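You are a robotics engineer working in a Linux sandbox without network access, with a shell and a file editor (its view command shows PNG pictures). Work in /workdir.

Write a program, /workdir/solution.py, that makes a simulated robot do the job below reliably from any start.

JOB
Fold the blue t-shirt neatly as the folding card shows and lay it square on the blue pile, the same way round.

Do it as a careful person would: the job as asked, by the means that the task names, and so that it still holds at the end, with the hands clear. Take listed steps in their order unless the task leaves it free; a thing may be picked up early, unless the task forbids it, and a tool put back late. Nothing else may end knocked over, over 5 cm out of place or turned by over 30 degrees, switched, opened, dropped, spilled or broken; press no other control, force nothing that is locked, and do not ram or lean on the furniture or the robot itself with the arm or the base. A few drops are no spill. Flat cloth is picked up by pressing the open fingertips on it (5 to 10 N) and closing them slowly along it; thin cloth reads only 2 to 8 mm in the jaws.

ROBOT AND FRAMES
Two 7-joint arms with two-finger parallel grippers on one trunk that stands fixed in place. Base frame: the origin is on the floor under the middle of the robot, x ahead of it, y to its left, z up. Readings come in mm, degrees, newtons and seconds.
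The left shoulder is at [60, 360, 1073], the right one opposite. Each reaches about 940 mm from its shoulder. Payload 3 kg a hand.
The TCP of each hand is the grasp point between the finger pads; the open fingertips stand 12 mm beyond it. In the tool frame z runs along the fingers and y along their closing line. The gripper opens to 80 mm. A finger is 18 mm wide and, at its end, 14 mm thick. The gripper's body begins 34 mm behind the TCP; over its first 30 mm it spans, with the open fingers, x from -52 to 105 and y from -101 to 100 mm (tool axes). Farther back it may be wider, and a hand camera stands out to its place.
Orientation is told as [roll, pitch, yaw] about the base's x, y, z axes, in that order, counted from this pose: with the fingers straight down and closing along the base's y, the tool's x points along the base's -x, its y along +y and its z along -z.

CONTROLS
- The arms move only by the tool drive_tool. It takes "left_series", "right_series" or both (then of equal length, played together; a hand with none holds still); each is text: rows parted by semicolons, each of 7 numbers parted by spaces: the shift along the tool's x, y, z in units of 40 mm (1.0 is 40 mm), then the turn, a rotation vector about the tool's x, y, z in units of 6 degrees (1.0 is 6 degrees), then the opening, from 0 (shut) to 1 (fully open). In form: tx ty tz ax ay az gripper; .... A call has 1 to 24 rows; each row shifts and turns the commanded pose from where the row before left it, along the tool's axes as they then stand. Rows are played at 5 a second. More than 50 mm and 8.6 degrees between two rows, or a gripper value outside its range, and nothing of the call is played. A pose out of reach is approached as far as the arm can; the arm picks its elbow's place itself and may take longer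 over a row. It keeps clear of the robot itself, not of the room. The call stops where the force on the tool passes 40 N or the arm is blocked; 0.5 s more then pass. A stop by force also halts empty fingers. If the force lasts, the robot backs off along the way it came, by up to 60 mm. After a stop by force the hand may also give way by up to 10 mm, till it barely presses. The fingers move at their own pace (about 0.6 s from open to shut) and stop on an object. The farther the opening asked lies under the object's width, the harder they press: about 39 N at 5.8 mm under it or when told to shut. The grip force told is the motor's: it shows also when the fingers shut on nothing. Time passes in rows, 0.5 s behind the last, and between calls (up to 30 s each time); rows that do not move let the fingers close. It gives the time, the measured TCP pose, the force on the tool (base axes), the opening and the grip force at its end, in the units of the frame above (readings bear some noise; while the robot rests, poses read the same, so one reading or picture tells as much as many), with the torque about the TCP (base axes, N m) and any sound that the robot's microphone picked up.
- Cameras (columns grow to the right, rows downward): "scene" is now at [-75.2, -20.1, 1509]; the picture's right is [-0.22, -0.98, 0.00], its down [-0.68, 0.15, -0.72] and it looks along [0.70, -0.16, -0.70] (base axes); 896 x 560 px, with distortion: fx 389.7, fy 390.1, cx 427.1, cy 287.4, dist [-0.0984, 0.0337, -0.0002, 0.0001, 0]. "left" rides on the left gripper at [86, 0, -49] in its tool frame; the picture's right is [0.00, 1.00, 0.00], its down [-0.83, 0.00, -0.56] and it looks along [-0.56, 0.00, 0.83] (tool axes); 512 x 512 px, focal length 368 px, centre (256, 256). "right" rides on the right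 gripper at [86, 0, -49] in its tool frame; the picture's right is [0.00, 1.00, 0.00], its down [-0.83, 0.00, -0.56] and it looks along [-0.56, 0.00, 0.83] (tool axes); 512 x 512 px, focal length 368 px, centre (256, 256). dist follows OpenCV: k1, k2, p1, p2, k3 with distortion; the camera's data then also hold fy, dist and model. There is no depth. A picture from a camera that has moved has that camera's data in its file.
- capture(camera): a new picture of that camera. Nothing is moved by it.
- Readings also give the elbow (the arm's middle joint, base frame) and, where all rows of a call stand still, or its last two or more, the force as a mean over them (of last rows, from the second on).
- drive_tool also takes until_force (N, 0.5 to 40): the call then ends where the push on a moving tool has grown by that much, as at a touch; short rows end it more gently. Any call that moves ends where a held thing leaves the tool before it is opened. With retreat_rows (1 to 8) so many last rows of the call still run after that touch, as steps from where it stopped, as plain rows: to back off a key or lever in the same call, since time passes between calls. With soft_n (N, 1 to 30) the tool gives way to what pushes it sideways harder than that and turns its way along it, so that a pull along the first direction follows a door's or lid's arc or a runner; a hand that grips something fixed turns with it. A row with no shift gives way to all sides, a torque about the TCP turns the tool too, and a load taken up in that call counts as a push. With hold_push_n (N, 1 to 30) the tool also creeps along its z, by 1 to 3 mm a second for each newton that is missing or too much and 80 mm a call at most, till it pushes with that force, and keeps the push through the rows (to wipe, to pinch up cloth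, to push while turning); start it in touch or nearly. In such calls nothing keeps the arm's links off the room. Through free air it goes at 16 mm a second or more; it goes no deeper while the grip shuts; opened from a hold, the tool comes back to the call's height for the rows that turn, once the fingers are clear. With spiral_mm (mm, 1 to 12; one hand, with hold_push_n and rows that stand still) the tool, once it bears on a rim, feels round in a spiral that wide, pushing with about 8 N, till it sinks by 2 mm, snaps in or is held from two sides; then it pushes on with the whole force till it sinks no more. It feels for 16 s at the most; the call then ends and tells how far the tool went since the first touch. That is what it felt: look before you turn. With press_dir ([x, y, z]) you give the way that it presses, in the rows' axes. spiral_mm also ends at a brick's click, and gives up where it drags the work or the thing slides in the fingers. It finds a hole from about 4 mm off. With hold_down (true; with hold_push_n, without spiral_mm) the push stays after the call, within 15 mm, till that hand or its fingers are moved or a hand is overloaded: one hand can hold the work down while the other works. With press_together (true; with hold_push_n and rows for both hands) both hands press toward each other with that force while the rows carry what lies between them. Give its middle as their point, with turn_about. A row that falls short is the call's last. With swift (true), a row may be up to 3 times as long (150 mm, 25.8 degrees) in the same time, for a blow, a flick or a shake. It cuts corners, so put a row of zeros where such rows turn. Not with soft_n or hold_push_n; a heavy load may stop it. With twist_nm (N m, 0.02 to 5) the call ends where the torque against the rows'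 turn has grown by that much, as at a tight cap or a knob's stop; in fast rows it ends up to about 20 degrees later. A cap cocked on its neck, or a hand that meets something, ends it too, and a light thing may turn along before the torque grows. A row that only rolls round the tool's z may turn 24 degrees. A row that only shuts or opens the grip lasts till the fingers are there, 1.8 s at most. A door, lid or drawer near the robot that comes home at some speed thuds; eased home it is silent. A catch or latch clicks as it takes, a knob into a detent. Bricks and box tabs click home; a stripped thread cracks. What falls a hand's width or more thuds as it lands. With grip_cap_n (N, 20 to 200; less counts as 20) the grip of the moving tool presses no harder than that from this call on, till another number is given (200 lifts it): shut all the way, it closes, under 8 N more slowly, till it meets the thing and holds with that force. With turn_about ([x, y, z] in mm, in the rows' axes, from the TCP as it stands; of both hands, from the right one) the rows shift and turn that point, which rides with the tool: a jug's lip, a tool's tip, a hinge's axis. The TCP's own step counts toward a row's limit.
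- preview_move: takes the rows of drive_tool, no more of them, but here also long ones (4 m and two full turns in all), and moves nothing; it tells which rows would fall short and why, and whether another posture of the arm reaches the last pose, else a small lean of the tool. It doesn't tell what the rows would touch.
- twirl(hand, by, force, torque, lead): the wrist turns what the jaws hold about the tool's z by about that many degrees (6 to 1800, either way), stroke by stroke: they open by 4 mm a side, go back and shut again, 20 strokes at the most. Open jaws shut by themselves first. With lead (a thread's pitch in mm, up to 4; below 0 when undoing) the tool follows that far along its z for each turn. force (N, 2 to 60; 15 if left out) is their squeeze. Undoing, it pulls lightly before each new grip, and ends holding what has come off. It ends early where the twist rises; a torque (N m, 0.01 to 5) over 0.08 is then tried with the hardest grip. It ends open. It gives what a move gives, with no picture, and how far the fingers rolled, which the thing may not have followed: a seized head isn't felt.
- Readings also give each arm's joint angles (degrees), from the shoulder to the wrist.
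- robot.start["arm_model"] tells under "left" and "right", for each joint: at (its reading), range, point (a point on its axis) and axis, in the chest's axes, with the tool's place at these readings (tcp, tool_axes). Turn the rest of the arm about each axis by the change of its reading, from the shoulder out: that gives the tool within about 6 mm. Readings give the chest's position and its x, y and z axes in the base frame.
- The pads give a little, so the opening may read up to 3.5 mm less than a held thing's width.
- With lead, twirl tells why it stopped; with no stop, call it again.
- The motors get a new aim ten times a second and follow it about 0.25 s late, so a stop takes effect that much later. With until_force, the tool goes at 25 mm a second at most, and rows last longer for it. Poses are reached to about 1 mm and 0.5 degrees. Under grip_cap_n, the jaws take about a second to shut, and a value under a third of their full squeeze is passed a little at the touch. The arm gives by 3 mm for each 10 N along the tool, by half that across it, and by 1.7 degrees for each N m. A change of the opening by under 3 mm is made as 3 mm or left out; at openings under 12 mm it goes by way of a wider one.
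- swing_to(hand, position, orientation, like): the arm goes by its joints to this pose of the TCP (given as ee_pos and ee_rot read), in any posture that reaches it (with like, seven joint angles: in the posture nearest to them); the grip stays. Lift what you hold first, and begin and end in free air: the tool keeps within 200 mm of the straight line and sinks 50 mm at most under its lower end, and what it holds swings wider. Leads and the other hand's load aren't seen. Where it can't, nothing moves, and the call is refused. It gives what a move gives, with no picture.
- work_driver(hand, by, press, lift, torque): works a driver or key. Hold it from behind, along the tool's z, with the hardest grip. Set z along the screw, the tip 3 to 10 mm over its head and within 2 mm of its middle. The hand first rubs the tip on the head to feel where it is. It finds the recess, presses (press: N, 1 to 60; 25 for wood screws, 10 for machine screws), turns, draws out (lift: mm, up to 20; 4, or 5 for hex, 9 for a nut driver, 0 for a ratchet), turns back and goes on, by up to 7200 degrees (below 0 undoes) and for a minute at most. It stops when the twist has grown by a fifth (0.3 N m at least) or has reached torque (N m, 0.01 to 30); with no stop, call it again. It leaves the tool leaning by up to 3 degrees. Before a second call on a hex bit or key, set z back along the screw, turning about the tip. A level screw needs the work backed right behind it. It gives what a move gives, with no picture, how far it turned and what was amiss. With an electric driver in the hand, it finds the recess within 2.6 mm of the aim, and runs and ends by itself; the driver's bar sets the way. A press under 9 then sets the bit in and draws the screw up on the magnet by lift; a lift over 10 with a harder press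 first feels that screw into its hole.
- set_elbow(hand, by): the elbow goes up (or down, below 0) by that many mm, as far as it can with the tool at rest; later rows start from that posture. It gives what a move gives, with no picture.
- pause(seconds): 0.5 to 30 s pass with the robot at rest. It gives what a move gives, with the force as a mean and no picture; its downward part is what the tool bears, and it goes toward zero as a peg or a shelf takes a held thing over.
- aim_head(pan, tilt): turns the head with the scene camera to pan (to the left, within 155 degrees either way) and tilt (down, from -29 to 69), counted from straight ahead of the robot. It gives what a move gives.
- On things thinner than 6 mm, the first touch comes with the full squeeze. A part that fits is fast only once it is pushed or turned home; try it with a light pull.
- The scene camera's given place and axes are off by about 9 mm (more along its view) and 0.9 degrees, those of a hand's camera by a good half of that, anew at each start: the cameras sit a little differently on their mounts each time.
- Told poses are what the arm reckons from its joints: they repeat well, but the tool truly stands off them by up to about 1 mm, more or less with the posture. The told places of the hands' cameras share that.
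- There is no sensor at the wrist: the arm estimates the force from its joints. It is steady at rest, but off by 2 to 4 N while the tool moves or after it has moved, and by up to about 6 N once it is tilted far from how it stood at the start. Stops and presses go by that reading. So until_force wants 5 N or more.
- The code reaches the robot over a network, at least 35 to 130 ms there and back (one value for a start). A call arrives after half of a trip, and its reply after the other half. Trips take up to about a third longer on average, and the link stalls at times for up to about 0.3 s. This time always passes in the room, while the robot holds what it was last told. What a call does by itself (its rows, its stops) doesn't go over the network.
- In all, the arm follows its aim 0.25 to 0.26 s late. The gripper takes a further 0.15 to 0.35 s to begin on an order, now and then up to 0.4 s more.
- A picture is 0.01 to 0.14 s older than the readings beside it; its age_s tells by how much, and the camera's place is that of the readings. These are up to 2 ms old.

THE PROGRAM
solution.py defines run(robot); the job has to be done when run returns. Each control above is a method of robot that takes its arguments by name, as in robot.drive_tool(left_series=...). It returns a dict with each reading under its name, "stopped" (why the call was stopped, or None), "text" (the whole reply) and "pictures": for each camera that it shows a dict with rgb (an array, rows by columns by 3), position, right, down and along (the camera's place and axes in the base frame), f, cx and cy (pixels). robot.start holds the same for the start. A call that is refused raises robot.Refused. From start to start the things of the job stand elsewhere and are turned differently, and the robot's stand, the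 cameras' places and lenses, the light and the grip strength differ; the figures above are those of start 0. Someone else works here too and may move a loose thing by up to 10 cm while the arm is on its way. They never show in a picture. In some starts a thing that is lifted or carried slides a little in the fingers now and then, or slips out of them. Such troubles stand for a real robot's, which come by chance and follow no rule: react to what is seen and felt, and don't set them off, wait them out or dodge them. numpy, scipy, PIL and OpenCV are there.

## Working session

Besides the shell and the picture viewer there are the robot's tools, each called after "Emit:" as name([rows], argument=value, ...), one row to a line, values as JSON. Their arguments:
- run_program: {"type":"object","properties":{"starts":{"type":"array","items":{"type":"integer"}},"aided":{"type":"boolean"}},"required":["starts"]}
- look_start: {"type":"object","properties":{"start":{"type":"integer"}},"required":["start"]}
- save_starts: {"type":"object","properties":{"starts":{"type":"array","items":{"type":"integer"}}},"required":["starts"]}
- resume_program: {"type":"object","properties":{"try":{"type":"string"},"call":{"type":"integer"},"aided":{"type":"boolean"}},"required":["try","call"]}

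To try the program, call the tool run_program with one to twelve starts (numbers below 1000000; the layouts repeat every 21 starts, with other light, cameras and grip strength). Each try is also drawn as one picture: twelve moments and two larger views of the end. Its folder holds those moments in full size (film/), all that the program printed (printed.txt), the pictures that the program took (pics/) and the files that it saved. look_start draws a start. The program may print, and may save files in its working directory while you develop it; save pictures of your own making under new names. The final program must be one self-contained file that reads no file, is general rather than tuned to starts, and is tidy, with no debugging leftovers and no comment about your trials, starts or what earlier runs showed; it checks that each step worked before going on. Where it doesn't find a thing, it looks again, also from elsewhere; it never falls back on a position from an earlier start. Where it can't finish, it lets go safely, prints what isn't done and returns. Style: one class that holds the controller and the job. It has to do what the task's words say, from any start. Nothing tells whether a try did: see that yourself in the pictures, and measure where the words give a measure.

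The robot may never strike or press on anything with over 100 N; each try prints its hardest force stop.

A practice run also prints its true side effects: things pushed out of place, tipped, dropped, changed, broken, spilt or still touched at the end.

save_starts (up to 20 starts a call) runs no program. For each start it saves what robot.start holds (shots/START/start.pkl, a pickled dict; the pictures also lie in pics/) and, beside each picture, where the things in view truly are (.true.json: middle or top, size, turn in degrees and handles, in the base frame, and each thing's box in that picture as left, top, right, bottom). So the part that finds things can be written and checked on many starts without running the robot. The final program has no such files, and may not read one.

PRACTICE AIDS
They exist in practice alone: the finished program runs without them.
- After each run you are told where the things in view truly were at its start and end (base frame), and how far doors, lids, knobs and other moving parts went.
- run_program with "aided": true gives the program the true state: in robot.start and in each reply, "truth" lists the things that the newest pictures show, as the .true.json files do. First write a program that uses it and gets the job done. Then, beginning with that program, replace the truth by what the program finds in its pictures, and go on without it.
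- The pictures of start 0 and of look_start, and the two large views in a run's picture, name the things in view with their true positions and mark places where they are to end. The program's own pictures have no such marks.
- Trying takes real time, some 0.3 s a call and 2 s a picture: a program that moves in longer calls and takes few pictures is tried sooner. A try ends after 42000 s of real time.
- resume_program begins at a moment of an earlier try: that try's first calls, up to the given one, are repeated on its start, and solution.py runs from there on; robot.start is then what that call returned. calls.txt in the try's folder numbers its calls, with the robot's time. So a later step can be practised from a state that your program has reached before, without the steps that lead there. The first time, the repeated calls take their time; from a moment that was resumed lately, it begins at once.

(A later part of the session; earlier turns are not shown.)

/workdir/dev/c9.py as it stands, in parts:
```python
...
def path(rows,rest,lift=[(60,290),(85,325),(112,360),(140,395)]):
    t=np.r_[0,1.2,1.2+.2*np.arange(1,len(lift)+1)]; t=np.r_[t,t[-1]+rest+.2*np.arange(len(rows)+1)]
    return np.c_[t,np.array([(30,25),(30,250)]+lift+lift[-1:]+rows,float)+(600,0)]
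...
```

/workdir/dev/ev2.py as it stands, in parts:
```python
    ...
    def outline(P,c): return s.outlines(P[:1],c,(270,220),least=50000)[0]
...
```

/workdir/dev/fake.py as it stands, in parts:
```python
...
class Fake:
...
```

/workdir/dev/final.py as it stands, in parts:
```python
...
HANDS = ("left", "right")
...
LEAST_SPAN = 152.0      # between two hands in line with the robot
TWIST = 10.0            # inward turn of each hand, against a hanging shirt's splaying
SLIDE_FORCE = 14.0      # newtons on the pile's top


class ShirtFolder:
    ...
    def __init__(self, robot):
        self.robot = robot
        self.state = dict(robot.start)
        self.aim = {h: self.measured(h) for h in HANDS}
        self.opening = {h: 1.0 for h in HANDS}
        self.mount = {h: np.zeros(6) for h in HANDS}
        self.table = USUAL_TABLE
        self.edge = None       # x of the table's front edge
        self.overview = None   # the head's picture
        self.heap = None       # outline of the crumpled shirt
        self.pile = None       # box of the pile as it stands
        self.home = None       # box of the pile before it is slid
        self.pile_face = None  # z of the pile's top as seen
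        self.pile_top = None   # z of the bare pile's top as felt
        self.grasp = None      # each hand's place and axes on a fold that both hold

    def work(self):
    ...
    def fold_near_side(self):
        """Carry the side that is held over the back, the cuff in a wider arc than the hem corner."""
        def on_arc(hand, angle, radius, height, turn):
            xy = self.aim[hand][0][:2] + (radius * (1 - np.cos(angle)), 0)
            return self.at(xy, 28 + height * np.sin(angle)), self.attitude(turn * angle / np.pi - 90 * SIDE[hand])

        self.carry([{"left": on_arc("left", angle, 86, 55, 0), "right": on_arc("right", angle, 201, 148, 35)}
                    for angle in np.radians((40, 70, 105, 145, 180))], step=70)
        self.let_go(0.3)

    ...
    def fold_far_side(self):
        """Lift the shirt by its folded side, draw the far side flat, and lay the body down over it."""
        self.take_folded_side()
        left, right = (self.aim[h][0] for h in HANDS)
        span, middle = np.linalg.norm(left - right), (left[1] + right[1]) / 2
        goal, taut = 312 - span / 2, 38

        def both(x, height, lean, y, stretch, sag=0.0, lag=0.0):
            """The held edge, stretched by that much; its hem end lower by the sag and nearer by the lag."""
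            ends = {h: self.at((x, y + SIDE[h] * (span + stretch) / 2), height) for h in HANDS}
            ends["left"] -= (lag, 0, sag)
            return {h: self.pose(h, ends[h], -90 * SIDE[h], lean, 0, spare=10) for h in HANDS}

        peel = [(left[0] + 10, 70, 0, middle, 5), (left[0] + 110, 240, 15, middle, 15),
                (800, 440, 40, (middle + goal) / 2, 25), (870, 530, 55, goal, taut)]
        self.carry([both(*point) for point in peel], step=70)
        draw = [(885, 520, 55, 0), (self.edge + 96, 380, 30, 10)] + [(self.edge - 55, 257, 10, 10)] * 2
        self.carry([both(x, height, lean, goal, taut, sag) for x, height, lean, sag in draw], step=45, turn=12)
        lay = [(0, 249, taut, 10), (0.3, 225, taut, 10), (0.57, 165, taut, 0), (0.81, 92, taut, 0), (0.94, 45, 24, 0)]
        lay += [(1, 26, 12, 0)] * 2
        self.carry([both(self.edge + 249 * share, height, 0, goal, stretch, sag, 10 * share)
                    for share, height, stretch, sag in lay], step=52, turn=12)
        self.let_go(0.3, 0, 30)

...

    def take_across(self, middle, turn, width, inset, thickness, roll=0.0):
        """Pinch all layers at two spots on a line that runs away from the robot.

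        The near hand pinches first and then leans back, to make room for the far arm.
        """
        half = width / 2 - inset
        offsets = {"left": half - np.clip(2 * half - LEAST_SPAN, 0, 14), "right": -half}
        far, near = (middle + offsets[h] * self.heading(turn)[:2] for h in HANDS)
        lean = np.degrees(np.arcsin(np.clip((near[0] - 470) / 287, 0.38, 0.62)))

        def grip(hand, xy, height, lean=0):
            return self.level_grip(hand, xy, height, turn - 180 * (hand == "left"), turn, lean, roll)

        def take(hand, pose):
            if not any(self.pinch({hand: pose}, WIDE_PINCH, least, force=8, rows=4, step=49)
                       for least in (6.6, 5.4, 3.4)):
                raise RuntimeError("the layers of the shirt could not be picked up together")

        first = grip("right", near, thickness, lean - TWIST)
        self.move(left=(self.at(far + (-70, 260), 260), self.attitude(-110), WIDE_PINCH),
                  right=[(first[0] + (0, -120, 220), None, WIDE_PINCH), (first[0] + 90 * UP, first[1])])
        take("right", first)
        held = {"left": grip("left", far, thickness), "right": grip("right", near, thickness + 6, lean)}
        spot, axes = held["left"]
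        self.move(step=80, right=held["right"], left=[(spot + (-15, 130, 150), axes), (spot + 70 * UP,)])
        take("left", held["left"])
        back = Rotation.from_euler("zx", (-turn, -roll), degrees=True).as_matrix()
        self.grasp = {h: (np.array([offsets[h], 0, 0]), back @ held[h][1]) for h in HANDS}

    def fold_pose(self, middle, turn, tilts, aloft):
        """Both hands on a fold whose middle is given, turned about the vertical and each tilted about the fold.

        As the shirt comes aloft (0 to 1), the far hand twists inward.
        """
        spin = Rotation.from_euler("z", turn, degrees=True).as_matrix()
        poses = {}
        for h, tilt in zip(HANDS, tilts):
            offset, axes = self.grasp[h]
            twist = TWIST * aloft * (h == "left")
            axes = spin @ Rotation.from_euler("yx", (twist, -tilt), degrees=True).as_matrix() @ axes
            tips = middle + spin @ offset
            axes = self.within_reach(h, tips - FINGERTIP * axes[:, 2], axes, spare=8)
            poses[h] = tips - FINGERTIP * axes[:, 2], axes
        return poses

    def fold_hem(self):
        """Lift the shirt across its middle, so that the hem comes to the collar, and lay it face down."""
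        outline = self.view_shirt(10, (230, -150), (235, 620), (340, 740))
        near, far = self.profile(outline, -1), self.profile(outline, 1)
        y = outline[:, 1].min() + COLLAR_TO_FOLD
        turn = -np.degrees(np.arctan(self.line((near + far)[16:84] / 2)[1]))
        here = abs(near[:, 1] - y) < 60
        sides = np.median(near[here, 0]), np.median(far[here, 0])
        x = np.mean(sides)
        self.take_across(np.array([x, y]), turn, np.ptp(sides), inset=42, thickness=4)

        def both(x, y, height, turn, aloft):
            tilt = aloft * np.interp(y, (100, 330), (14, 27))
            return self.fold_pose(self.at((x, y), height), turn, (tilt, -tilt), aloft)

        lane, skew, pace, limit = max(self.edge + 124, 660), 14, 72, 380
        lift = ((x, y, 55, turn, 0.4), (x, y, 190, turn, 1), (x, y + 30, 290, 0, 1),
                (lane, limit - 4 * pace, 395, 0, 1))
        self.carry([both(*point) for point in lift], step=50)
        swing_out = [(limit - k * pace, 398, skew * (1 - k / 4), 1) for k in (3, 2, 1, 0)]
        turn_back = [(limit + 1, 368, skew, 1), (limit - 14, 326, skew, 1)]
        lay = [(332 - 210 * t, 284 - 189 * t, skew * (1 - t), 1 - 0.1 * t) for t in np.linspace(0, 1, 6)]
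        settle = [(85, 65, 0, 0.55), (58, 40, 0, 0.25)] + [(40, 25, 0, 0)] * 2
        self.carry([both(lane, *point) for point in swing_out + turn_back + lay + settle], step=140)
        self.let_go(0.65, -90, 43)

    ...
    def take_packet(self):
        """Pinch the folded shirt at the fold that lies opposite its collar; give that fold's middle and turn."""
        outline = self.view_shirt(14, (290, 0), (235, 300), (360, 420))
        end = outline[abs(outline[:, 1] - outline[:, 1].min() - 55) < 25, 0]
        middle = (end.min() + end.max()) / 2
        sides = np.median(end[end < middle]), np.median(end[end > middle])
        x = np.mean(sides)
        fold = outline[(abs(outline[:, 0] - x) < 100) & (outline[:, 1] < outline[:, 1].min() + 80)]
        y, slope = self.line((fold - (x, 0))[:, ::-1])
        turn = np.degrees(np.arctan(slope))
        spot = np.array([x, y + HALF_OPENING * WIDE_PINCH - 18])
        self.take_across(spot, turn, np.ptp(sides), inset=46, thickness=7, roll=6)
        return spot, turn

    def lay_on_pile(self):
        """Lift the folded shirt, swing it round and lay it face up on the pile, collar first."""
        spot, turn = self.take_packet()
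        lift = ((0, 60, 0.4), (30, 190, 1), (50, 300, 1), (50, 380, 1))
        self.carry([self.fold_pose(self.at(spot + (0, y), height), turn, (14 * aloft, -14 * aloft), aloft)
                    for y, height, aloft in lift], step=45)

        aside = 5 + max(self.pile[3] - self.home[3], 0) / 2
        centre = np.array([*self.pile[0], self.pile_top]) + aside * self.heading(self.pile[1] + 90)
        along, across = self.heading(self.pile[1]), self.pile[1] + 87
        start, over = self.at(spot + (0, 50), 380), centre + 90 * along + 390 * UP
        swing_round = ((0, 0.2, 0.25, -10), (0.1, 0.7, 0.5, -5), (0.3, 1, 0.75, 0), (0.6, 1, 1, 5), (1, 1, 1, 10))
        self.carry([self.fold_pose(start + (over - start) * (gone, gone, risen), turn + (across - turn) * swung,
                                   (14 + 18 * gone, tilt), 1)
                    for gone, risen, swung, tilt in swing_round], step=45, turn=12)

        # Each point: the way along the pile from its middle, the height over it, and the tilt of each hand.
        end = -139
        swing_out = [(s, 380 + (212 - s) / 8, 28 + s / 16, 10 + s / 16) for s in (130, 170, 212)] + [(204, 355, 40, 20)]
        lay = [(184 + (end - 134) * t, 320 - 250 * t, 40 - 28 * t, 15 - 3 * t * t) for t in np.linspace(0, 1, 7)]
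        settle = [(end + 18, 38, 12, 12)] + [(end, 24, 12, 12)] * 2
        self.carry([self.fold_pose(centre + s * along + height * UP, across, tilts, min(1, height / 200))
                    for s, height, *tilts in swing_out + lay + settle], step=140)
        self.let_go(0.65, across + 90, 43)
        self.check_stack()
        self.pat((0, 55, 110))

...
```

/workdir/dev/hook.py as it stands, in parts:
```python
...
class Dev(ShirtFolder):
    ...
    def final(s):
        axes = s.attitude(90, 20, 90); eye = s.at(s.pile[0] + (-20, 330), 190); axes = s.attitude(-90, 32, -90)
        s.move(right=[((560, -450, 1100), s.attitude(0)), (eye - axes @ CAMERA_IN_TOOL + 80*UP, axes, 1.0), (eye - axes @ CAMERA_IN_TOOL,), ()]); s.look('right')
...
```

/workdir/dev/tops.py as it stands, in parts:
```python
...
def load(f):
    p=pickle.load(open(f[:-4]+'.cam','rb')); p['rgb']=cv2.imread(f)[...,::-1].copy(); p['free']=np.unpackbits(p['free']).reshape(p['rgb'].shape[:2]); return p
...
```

View /workdir/pics/f.jpg

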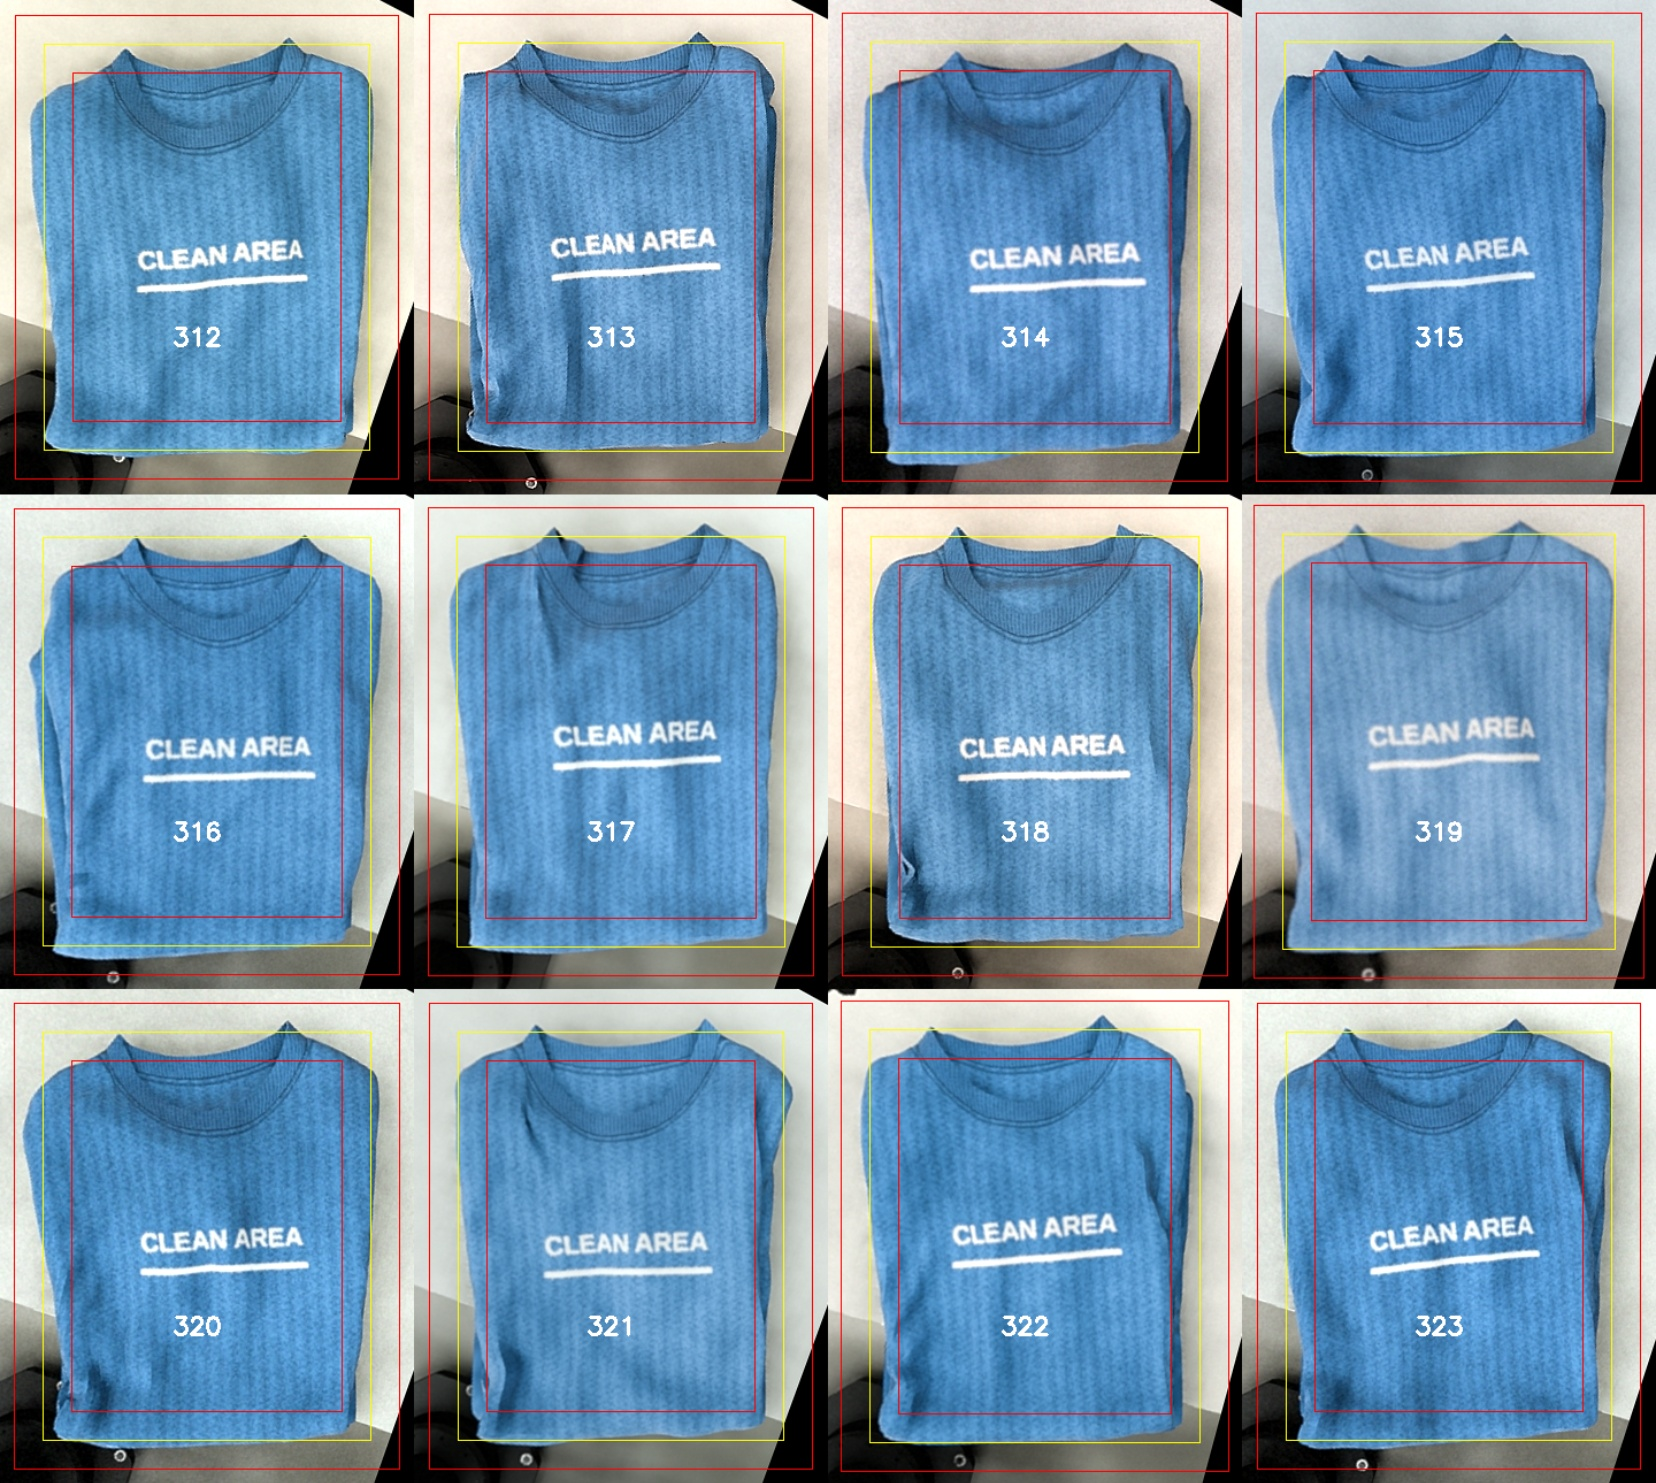

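```bash
cd /workdir && python - <<'E'
s=open('dev/final.py').read()
def rep(a,b):
    global s
    assert s.count(a)==1,(s.count(a),a); s=s.replace(a,b)
rep('''TWIST = 10.0            # inward turn of each hand, against a hanging shirt's splaying
''','''TWIST = 10.0            # inward turn of each hand, against a hanging shirt's splaying
TRIM_WIDTH = 267.0      # across the folded shirt, when it does not splay
''')
rep('''        self.grasp = None      # each hand's place and axes on a fold that both hold
''','''        self.grasp = None      # each hand's place, axes and twist aloft on a fold that both hold
''')
rep('on_arc("left", angle, 86, 55, 0), "right": on_arc("right", angle, 201, 148, 35)','on_arc("left", angle, 84, 55, 0), "right": on_arc("right", angle, 206, 148, 35)')
rep('''        """Lift the shirt by its folded side, draw the far side flat, and lay the body down over it."""
''','''        """Lift the shirt by its folded side, draw the far side flat, and lay the body down over it.

        The shoulders are left a little narrower than the hem, because they splay when the shirt hangs.
        """
''')
rep('sag=0.0, lag=0.0):','sag=0.0, lead=0.0):')
rep('its hem end lower by the sag and nearer by the lag.','its hem end lower by the sag and farther out by the lead.')
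rep('ends["left"] -= (lag, 0, sag)','ends["left"] += (lead, 0, -sag)')
rep('both(self.edge + 249 * share, height, 0, goal, stretch, sag, 10 * share)','both(self.edge + 228 * share, height, 0, goal, stretch, sag, 20 * share)')
rep('def take_across(self, middle, turn, width, inset, thickness, roll=0.0):','def take_across(self, middle, turn, width, inset, thickness, twist, roll=0.0):')
rep('half = width / 2 - inset\n','half = max(width / 2 - inset, LEAST_SPAN / 2)\n')
rep('half - np.clip(2 * half - LEAST_SPAN, 0, 14)','half - min(2 * half - LEAST_SPAN, 14)')
rep('lean - TWIST)','lean - twist)')
rep('''        self.grasp = {h: (np.array([offsets[h], 0, 0]), back @ held[h][1]) for h in HANDS}''',
    '''        self.grasp = {h: (np.array([offsets[h], 0, 0]), back @ held[h][1], twist * (h == "left")) for h in HANDS}''')
rep('''            offset, axes = self.grasp[h]
            twist = TWIST * aloft * (h == "left")
            axes = spin @ Rotation.from_euler("yx", (twist, -tilt), degrees=True).as_matrix() @ axes
''','''            offset, axes, twist = self.grasp[h]
            axes = spin @ Rotation.from_euler("yx", (twist * aloft, -tilt), degrees=True).as_matrix() @ axes
''')
rep('inset=42, thickness=4)','inset=42, thickness=4, twist=TWIST)')
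rep('''        self.take_across(spot, turn, np.ptp(sides), inset=46, thickness=7, roll=6)
''','''        splay = np.ptp(outline[abs(outline[:, 1] - outline[:, 1].min() - 120) < 12, 0]) - TRIM_WIDTH
        twist = TWIST + np.clip(splay / 10, -0.5, 2)
        self.take_across(spot, turn, np.ptp(sides), inset=46, thickness=7, twist=twist, roll=6)
''')
rep('aside = 5 + max(','aside = 1 + max(')
rep('self.pile[1] + 87','self.pile[1] + 85')
open('dev/final.py','w').write(s)
E
diff dev/final_045.py dev/final.py; awk 'length>120' dev/final.py; cat dev/cmp2.py | head -60; cat dev/fake.py | head -60
```

```text
40a41
> TRIM_WIDTH = 267.0      # across the folded shirt, when it does not splay
61c62
<         self.grasp = None      # each hand's place and axes on a fold that both hold
---
>         self.grasp = None      # each hand's place, axes and twist aloft on a fold that both hold
677c678
<         self.carry([{"left": on_arc("left", angle, 86, 55, 0), "right": on_arc("right", angle, 201, 148, 35)}
---
>         self.carry([{"left": on_arc("left", angle, 84, 55, 0), "right": on_arc("right", angle, 206, 148, 35)}
698c699,702
<         """Lift the shirt by its folded side, draw the far side flat, and lay the body down over it."""
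---
>         """Lift the shirt by its folded side, draw the far side flat, and lay the body down over it.
> 
>         The shoulders are left a little narrower than the hem, because they splay when the shirt hangs.
>         """
704,705c708,709
<         def both(x, height, lean, y, stretch, sag=0.0, lag=0.0):
<             """The held edge, stretched by that much; its hem end lower by the sag and nearer by the lag."""
---
>         def both(x, height, lean, y, stretch, sag=0.0, lead=0.0):
>             """The held edge, stretched by that much; its hem end lower by the sag and farther out by the lead."""
707c711
<             ends["left"] -= (lag, 0, sag)
---
>             ends["left"] += (lead, 0, -sag)
717c721
<         self.carry([both(self.edge + 249 * share, height, 0, goal, stretch, sag, 10 * share)
---
>         self.carry([both(self.edge + 228 * share, height, 0, goal, stretch, sag, 20 * share)
723c727
<     def take_across(self, middle, turn, width, inset, thickness, roll=0.0):
---
>     def take_across(self, middle, turn, width, inset, thickness, twist, roll=0.0):
728,729c732,733
<         half = width / 2 - inset
<         offsets = {"left": half - np.clip(2 * half - LEAST_SPAN, 0, 14), "right": -half}
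---
>         half = max(width / 2 - inset, LEAST_SPAN / 2)
>         offsets = {"left": half - min(2 * half - LEAST_SPAN, 14), "right": -half}
741c745
<         first = grip("right", near, thickness, lean - TWIST)
---
>         first = grip("right", near, thickness, lean - twist)
750c754
<         self.grasp = {h: (np.array([offsets[h], 0, 0]), back @ held[h][1]) for h in HANDS}
---
>         self.grasp = {h: (np.array([offsets[h], 0, 0]), back @ held[h][1], twist * (h == "left")) for h in HANDS}
760,762c764,765
<             offset, axes = self.grasp[h]
<             twist = TWIST * aloft * (h == "left")
<             axes = spin @ Rotation.from_euler("yx", (twist, -tilt), degrees=True).as_matrix() @ axes
---
>             offset, axes, twist = self.grasp[h]
>             axes = spin @ Rotation.from_euler("yx", (twist * aloft, -tilt), degrees=True).as_matrix() @ axes
777c780
<         self.take_across(np.array([x, y]), turn, np.ptp(sides), inset=42, thickness=4)
---
>         self.take_across(np.array([x, y]), turn, np.ptp(sides), inset=42, thickness=4, twist=TWIST)
836c839,841
<         self.take_across(spot, turn, np.ptp(sides), inset=46, thickness=7, roll=6)
---
>         splay = np.ptp(outline[abs(outline[:, 1] - outline[:, 1].min() - 120) < 12, 0]) - TRIM_WIDTH
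>         twist = TWIST + np.clip(splay / 10, -0.5, 2)
>         self.take_across(spot, turn, np.ptp(sides), inset=46, thickness=7, twist=twist, roll=6)
846c851
<         aside = 5 + max(self.pile[3] - self.home[3], 0) / 2
---
>         aside = 1 + max(self.pile[3] - self.home[3], 0) / 2
848c853
<         along, across = self.heading(self.pile[1]), self.pile[1] + 87
---
>         along, across = self.heading(self.pile[1]), self.pile[1] + 85
import sys; sys.path.insert(0,'/workdir'); sys.path.insert(0,'/workdir/dev')
import numpy as np, os, importlib, json, cv2
import fake
np.set_printoptions(precision=2,suppress=True,legacy='1.25')
run='runs/041_start110/pics/'
def pic(n):
    j=json.load(open(run+n+'.json')); j={k:(np.array(v) if isinstance(v,list) else v) for k,v in j.items()}
    j['rgb']=cv2.imread(run+n+'.png')[...,::-1].copy(); return j
for mod in ('sol','final'):
    S=importlib.import_module(mod); fake.S=S
    r=fake.Fake()
    q='002_scene 004_left 005_right 007_left 008_right 011_left 012_right 014_left 015_right 017_left 018_right 021_left 022_right 028_left 029_right 048_left 049_right 067_left 068_right 095_right 098_right 113_left 114_right'.split()
    def cap(camera):
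        n=q.pop(0); assert n.endswith(camera),(n,camera); return {'pictures':{camera:pic(n)}}
    r.capture=cap
    s=S.ShirtFolder(r); s.get_ready(); print(mod,s.edge,s.table,s.pile,s.mount)
    s.table=740.5
    print(s.find_side())
    print(np.ptp(s.view_shirt(6, (190, -200), (250, 580), (520, 760)),axis=0))
    print(np.ptp(s.view_shirt(10, (230, -150), (235, 620), (340, 740)),axis=0))
    s.find_pile(); print(s.pile,s.pile_face)
"""a robot that only follows its rows, to catch slips of the pen"""
import sys; sys.path.insert(0,'/workdir'); sys.path.insert(0,'/workdir/dev')
import numpy as np, pickle, os
from scipy.spatial.transform import Rotation as R
import solution as S
class Fake:
    class Refused(Exception): pass
    def __init__(s): s.start=pickle.load(open('/workdir/shots/0/start.pkl','rb')); s.st={k:v for k,v in s.start.items()}; s.rows=0; s.t=0
    def drive_tool(s,**k):
        D=np.diag([-1.,1,-1]); s.st['stopped']='touch' if 'until_force' in k else None
        assert not (k.get('swift') and 'hold_push_n' in k)
        for h in S.HANDS:
            if h+'_series' not in k: continue
            p=np.array(s.st[h+'_ee_pos'],float); A=R.from_euler('xyz',s.st[h+'_ee_rot'],degrees=True).as_matrix()@D
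            rows=[np.array(r.split(),float) for r in k[h+'_series'].split(';')]; assert len(rows)<=24
            for r in rows:
                m=3 if k.get('swift') else 1
                assert np.linalg.norm(r[:3])*40<=50*m and np.linalg.norm(r[3:6])*6<=8.6*m,(r,k)
                p=p+A@r[:3]*40; A=A@R.from_rotvec(r[3:6]*6,degrees=True).as_matrix()
                o=S.ShirtFolder.overreach(h,p,A)
                if o>9: print('   overreach',h,p.round(),round(o))
            if 'until_force' in k: p[2]+=27 if h=='left' else 25
            s.st[h+'_ee_pos']=p; s.st[h+'_ee_rot']=R.from_matrix(A@D).as_euler('xyz',degrees=True); s.st[h+'_grip_width']=max(80*r[6],6)
        s.st['time']+=len(rows)*.2+.5
        return dict(s.st)
    def swing_to(s,**k): return dict(s.st)
def poly(P):
    P=np.array(P,float); return np.concatenate([np.linspace(a,b,int(np.linalg.norm(b-a))) for a,b in zip(P,np.roll(P,-1,0))])
if __name__=='__main__':
  os.makedirs('/tmp/f',exist_ok=True); os.chdir('/tmp/f')
  for edge in (560,510):
    s=S.ShirtFolder(Fake()); s.edge=edge; s.pile=(np.array([770.,-680]),5.,353,282); s.pile_face=775
    s.note=lambda t:print(t,'%.1f'%s.state['time'],*[np.round(s.measured(h)[0]).astype(int) for h in S.HANDS]) if t not in('over','pressed') else 0
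    s.find_side=lambda:(np.array([853.,81]),np.array([645.,-200]),10.)
    n=edge+27; V=[poly([(590,305),(950,305),(975,-120),(955,-275),(800,-355),(590,-330)]),poly([(n,342),(n+276,342),(n+276,-345),(n,-345)]),poly([(n,345),(n+276,345),(n+276,0),(n,0)])]
    s.view_shirt=lambda *a:V.pop(0); s.find_tip=lambda h,xy,*a:xy; s.find_pile=lambda:(setattr(s,'pile',(s.pile[0],20. if s.pile[0][1]>-400 else 3.,353,282)),setattr(s,'pile_face',s.pile_face+11*hasattr(s,'pile_top')),poly([(-130,-100),(100,-100),(100,100),(-130,100)])+s.pile[0])[2]; s.park()
    for n_ in 'take_side spread fold_near_side fold_far_side fold_hem fetch_pile lay_on_pile return_pile finish'.split(): getattr(s,n_)(); print('==',n_)
```

```bash
cd /workdir && cat > dev/dry.py <<'E'
"""final.py on the fake robot with the pictures of an unaided run"""
import sys; sys.path.insert(0,'/workdir'); sys.path.insert(0,'/workdir/dev')
import numpy as np, json, cv2, glob
import fake, final as S
fake.S=S
def pic(f):
    j=json.load(open(f[:-4]+'.json')); j={k:(np.array(v) if isinstance(v,list) else v) for k,v in j.items()}
    j['rgb']=cv2.imread(f)[...,::-1].copy(); return j
for d in sys.argv[1:]:
    q=sorted(glob.glob('runs/%s/pics/*.png'%d))[3:]; r=fake.Fake()
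    def cap(camera):
        f=q.pop(0); assert camera in f,(f,camera); return {'pictures':{camera:pic(f)}}
    r.capture=cap
    class T(S.ShirtFolder):
        def feel_table(s,a): k=super().feel_table(a); s.table=740.; return k
        def take_across(s,*a,**k): print('  across',np.round(a[0]),np.round(a[1:],1),k); super().take_across(*a,**k)
    T(r).work(); print(d,'left',len(q),'t',round(r.st['time']))
E
python dev/dry.py 045_start312 045_start320 045_start314 2>&1 | tail -30
```

```text
  across [645.  19.] [  1.6 257. ] {'inset': 42, 'thickness': 4, 'twist': 10.0}
  across [660.  21.] [ -2.2 262. ] {'inset': 46, 'thickness': 7, 'twist': np.float64(10.9), 'roll': 6}
045_start312 left 0 t 199
  across [644.  23.] [  2.4 255.5] {'inset': 42, 'thickness': 4, 'twist': 10.0}
  across [660.  21.] [ -1.1 258. ] {'inset': 46, 'thickness': 7, 'twist': np.float64(10.8), 'roll': 6}
045_start320 left 0 t 199
  across [629.  31.] [  6.1 237.5] {'inset': 42, 'thickness': 4, 'twist': 10.0}
  across [664.  21.] [ -1.1 253. ] {'inset': 46, 'thickness': 7, 'twist': np.float64(9.5), 'roll': 6}
045_start314 left 0 t 198
```

```bash
cd /workdir && cp dev/final.py solution.py && cp dev/final.py dev/final_046.py
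```

```text
(no output)
```

Emit:
run_program(starts=[324,325,326,327,328,329,330,331,332,333,334,335])

```text
start 324: the program ran to its end; ended at 258 s after 139 calls; force stops 0; side effects: none; picture: runs/046_start324/film.png
truly, at the start (base frame, mm): blue t-shirt middle [729.0, -205.0, 755.0], its own corners (two of the hem, then the upper outer ends) [[778.0, 71.0, 755.0], [750.0, 57.0, 742.0], [829.0, -88.0, 771.0], [599.0, -249.0, 751.0]], the middle of its top edge [765.0, -354.0, 747.0], 32% lying open
truly, at the end (base frame, mm): blue t-shirt middle [736.0, -746.0, 790.0], its own corners (two of the hem, then the upper outer ends) [[864.0, -681.0, 784.0], [883.0, -804.0, 784.0], [827.0, -757.0, 783.0], [830.0, -773.0, 795.0]], the middle of its top edge [917.0, -742.0, 781.0], 29% lying open

start 325: the program ran to its end; ended at 236 s after 143 calls; force stops 0; side effects: none; picture: runs/046_start325/film.png
truly, at the start (base frame, mm): blue t-shirt middle [760.0, -206.0, 755.0], its own corners (two of the hem, then the upper outer ends) [[842.0, 62.0, 755.0], [813.0, 52.0, 742.0], [874.0, -102.0, 771.0], [626.0, -234.0, 751.0]], the middle of its top edge [778.0, -358.0, 747.0], 32% lying open
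truly, at the end (base frame, mm): blue t-shirt middle [699.0, -661.0, 791.0], its own corners (two of the hem, then the upper outer ends) [[845.0, -591.0, 781.0], [841.0, -706.0, 787.0], [800.0, -647.0, 785.0], [777.0, -686.0, 800.0]], the middle of its top edge [878.0, -659.0, 781.0], 28% lying open

start 326: the program ran to its end; ended at 260 s after 151 calls; force stops 0; side effects: none; picture: runs/046_start326/film.png
truly, at the start (base frame, mm): blue t-shirt middle [711.0, -230.0, 755.0], its own corners (two of the hem, then the upper outer ends) [[756.0, 47.0, 755.0], [729.0, 33.0, 742.0], [809.0, -112.0, 771.0], [582.0, -276.0, 751.0]], the middle of its top edge [749.0, -378.0, 747.0], 32% lying open
truly, at the end (base frame, mm): blue t-shirt middle [738.0, -708.0, 790.0], its own corners (two of the hem, then the upper outer ends) [[866.0, -636.0, 784.0], [886.0, -755.0, 784.0], [847.0, -705.0, 785.0], [821.0, -751.0, 797.0]], the middle of its top edge [924.0, -699.0, 782.0], 28% lying open

start 327: the program ran to its end; ended at 248 s after 142 calls; force stops 0; side effects: none; picture: runs/046_start327/film.png
truly, at the start (base frame, mm): blue t-shirt middle [719.0, -277.0, 755.0], its own corners (two of the hem, then the upper outer ends) [[798.0, -8.0, 755.0], [769.0, -19.0, 742.0], [831.0, -172.0, 771.0], [586.0, -307.0, 751.0]], the middle of its top edge [739.0, -429.0, 747.0], 32% lying open
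truly, at the end (base frame, mm): blue t-shirt middle [710.0, -781.0, 790.0], its own corners (two of the hem, then the upper outer ends) [[834.0, -717.0, 785.0], [855.0, -864.0, 784.0], [817.0, -788.0, 784.0], [815.0, -784.0, 795.0]], the middle of its top edge [888.0, -780.0, 782.0], 29% lying open

start 328: the program ran to its end; ended at 240 s after 141 calls; force stops 0; side effects: none; picture: runs/046_start328/film.png
truly, at the start (base frame, mm): blue t-shirt middle [755.0, -175.0, 755.0], its own corners (two of the hem, then the upper outer ends) [[794.0, 104.0, 755.0], [767.0, 89.0, 742.0], [851.0, -54.0, 771.0], [627.0, -223.0, 751.0]], the middle of its top edge [796.0, -322.0, 747.0], 31% lying open
truly, at the end (base frame, mm): blue t-shirt middle [751.0, -686.0, 791.0], its own corners (two of the hem, then the upper outer ends) [[897.0, -599.0, 785.0], [881.0, -775.0, 782.0], [857.0, -697.0, 786.0], [810.0, -688.0, 798.0]], the middle of its top edge [924.0, -668.0, 781.0], 29% lying open

start 329: the program ran to its end; ended at 253 s after 141 calls; force stops 0; side effects: none; picture: runs/046_start329/film.png
truly, at the start (base frame, mm): blue t-shirt middle [722.0, -174.0, 755.0], its own corners (two of the hem, then the upper outer ends) [[793.0, 97.0, 755.0], [764.0, 86.0, 742.0], [831.0, -66.0, 771.0], [589.0, -208.0, 751.0]], the middle of its top edge [746.0, -325.0, 747.0], 32% lying open
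truly, at the end (base frame, mm): blue t-shirt middle [746.0, -654.0, 791.0], its own corners (two of the hem, then the upper outer ends) [[893.0, -609.0, 784.0], [872.0, -702.0, 783.0], [861.0, -652.0, 785.0], [830.0, -682.0, 806.0]], the middle of its top edge [914.0, -630.0, 781.0], 28% lying open

start 330: the program ran to its end; ended at 252 s after 152 calls; force stops 0; side effects: none; picture: runs/046_start330/film.png
truly, at the start (base frame, mm): blue t-shirt middle [710.0, -250.0, 755.0], its own corners (two of the hem, then the upper outer ends) [[774.0, 23.0, 755.0], [746.0, 11.0, 742.0], [816.0, -139.0, 771.0], [578.0, -287.0, 751.0]], the middle of its top edge [738.0, -401.0, 747.0], 32% lying open
truly, at the end (base frame, mm): blue t-shirt middle [696.0, -707.0, 791.0], its own corners (two of the hem, then the upper outer ends) [[839.0, -661.0, 789.0], [860.0, -771.0, 784.0], [794.0, -707.0, 784.0], [780.0, -733.0, 796.0]], the middle of its top edge [869.0, -708.0, 781.0], 27% lying open

start 331: the program ran to its end; ended at 237 s after 141 calls; force stops 0; side effects: none; picture: runs/046_start331/film.png
truly, at the start (base frame, mm): blue t-shirt middle [762.0, -154.0, 755.0], its own corners (two of the hem, then the upper outer ends) [[792.0, 125.0, 755.0], [765.0, 109.0, 742.0], [854.0, -31.0, 771.0], [636.0, -207.0, 751.0]], the middle of its top edge [809.0, -300.0, 747.0], 32% lying open
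truly, at the end (base frame, mm): blue t-shirt middle [750.0, -676.0, 791.0], its own corners (two of the hem, then the upper outer ends) [[859.0, -608.0, 784.0], [880.0, -753.0, 784.0], [861.0, -683.0, 784.0], [838.0, -687.0, 798.0]], the middle of its top edge [920.0, -660.0, 785.0], 28% lying open

start 332: the program ran to its end; ended at 263 s after 148 calls; force stops 0; side effects: none; picture: runs/046_start332/film.png
truly, at the start (base frame, mm): blue t-shirt middle [734.0, -140.0, 755.0], its own corners (two of the hem, then the upper outer ends) [[799.0, 133.0, 755.0], [771.0, 121.0, 742.0], [841.0, -30.0, 771.0], [602.0, -177.0, 751.0]], the middle of its top edge [761.0, -291.0, 747.0], 32% lying open
truly, at the end (base frame, mm): blue t-shirt middle [780.0, -683.0, 790.0], its own corners (two of the hem, then the upper outer ends) [[916.0, -667.0, 789.0], [919.0, -772.0, 784.0], [881.0, -748.0, 789.0], [854.0, -699.0, 797.0]], the middle of its top edge [951.0, -694.0, 782.0], 28% lying open

start 333: the program ran to its end; ended at 239 s after 146 calls; force stops 0; side effects: none; picture: runs/046_start333/film.png
truly, at the start (base frame, mm): blue t-shirt middle [682.0, -246.0, 755.0], its own corners (two of the hem, then the upper outer ends) [[780.0, 17.0, 755.0], [750.0, 8.0, 742.0], [801.0, -149.0, 771.0], [546.0, -266.0, 751.0]], the middle of its top edge [690.0, -399.0, 747.0], 32% lying open
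truly, at the end (base frame, mm): blue t-shirt middle [737.0, -734.0, 790.0], its own corners (two of the hem, then the upper outer ends) [[892.0, -671.0, 784.0], [875.0, -841.0, 784.0], [859.0, -741.0, 786.0], [807.0, -766.0, 796.0]], the middle of its top edge [914.0, -735.0, 781.0], 29% lying open

start 334: the program ran to its end; ended at 250 s after 151 calls; force stops 0; side effects: none; picture: runs/046_start334/film.png
truly, at the start (base frame, mm): blue t-shirt middle [765.0, -149.0, 755.0], its own corners (two of the hem, then the upper outer ends) [[811.0, 129.0, 755.0], [783.0, 114.0, 742.0], [863.0, -31.0, 771.0], [636.0, -194.0, 751.0]], the middle of its top edge [802.0, -297.0, 747.0], 31% lying open
truly, at the end (base frame, mm): blue t-shirt middle [755.0, -699.0, 791.0], its own corners (two of the hem, then the upper outer ends) [[894.0, -623.0, 781.0], [880.0, -777.0, 783.0], [867.0, -742.0, 793.0], [820.0, -699.0, 799.0]], the middle of its top edge [914.0, -658.0, 781.0], 28% lying open

start 335: the program ran to its end; ended at 240 s after 147 calls; force stops 0; side effects: none; picture: runs/046_start335/film.png
truly, at the start (base frame, mm): blue t-shirt middle [678.0, -240.0, 755.0], its own corners (two of the hem, then the upper outer ends) [[778.0, 22.0, 755.0], [748.0, 14.0, 742.0], [798.0, -144.0, 771.0], [543.0, -259.0, 751.0]], the middle of its top edge [686.0, -393.0, 747.0], 32% lying open
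truly, at the end (base frame, mm): blue t-shirt middle [703.0, -713.0, 790.0], its own corners (two of the hem, then the upper outer ends) [[840.0, -680.0, 784.0], [853.0, -771.0, 784.0], [818.0, -706.0, 785.0], [769.0, -751.0, 794.0]], the middle of its top edge [885.0, -703.0, 781.0], 29% lying open
```

```bash
cd /workdir; cmp solution.py dev/final.py; cat runs/046_start*/printed.txt; python dev/ev2.py 046; python dev/band.py 046
```

```text
324 pile 354x283 | laid 354x283 turn  1.5 med 33 p99 46 near -174/-179 far 179 L 132/147 R 125/136 | end 360x286 turn  2.0 med 24 p99 34 near -179/-180 far 180 L 135/143 R 126/143
325 pile 356x285 | laid 353x274 turn -0.5 med 38 p99 47 near -170/-173 far 180 L 126/137 R 130/138 | end 360x288 turn  1.4 med 30 p99 38 near -179/-180 far 180 L 132/144 R 131/144
326 pile 358x285 | laid 361x278 turn  0.8 med 33 p99 44 near -181/-184 far 179 L 131/139 R 128/139 | end 366x285 turn  5.0 med 27 p99 38 near -182/-183 far 183 L 134/142 R 131/143
327 pile 354x284 | laid 360x296 turn  0.8 med 31 p99 45 near -177/-181 far 179 L 133/147 R 138/149 | end 366x303 turn  1.2 med 22 p99 33 near -180/-183 far 183 L 138/151 R 140/151
328 pile 357x286 | laid 354x283 turn  1.7 med 36 p99 51 near -174/-178 far 178 L 135/147 R 132/135 | end 362x293 turn  4.9 med 28 p99 40 near -177/-181 far 181 L 141/146 R 136/146
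329 pile 354x283 | laid 347x281 turn  3.1 med 31 p99 52 near -176/-178 far 170 L 134/148 R 126/133 | end 356x283 turn  4.1 med 20 p99 37 near -174/-178 far 178 L 136/141 R 131/141
330 pile 361x290 | laid 357x288 turn  2.2 med 27 p99 41 near -181/-184 far 177 L 136/150 R 130/137 | end 352x281 turn  3.2 med 32 p99 45 near -175/-176 far 176 L 129/141 R 132/141
331 pile 355x285 | laid 346x278 turn  1.1 med 34 p99 52 near -174/-178 far 171 L 130/138 R 133/138 | end 354x289 turn  4.7 med 27 p99 37 near -175/-177 far 177 L 136/144 R 133/144
332 pile 356x285 | laid 354x281 turn  3.0 med 35 p99 48 near -182/-187 far 174 L 129/139 R 130/140 | end 359x289 turn -5.7 med 26 p99 36 near -178/-179 far 179 L 144/145 R 128/145
333 pile 354x284 | laid 358x307 turn  0.9 med 27 p99 37 near -178/-180 far 179 L 131/144 R 143/163 | end 361x309 turn -1.2 med 25 p99 33 near -179/-180 far 180 L 149/154 R 128/155
334 pile 357x286 | laid 349x276 turn  1.4 med 36 p99 55 near -178/-183 far 169 L 138/143 R 127/133 | end 352x276 turn  6.3 med 33 p99 43 near -175/-176 far 176 L 137/138 R 131/138
335 pile 357x284 | laid 363x286 turn  0.6 med 33 p99 39 near -177/-181 far 182 L 129/137 R 130/148 | end 367x292 turn  2.0 med 29 p99 36 near -181/-183 far 183 L 136/145 R 130/146
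```

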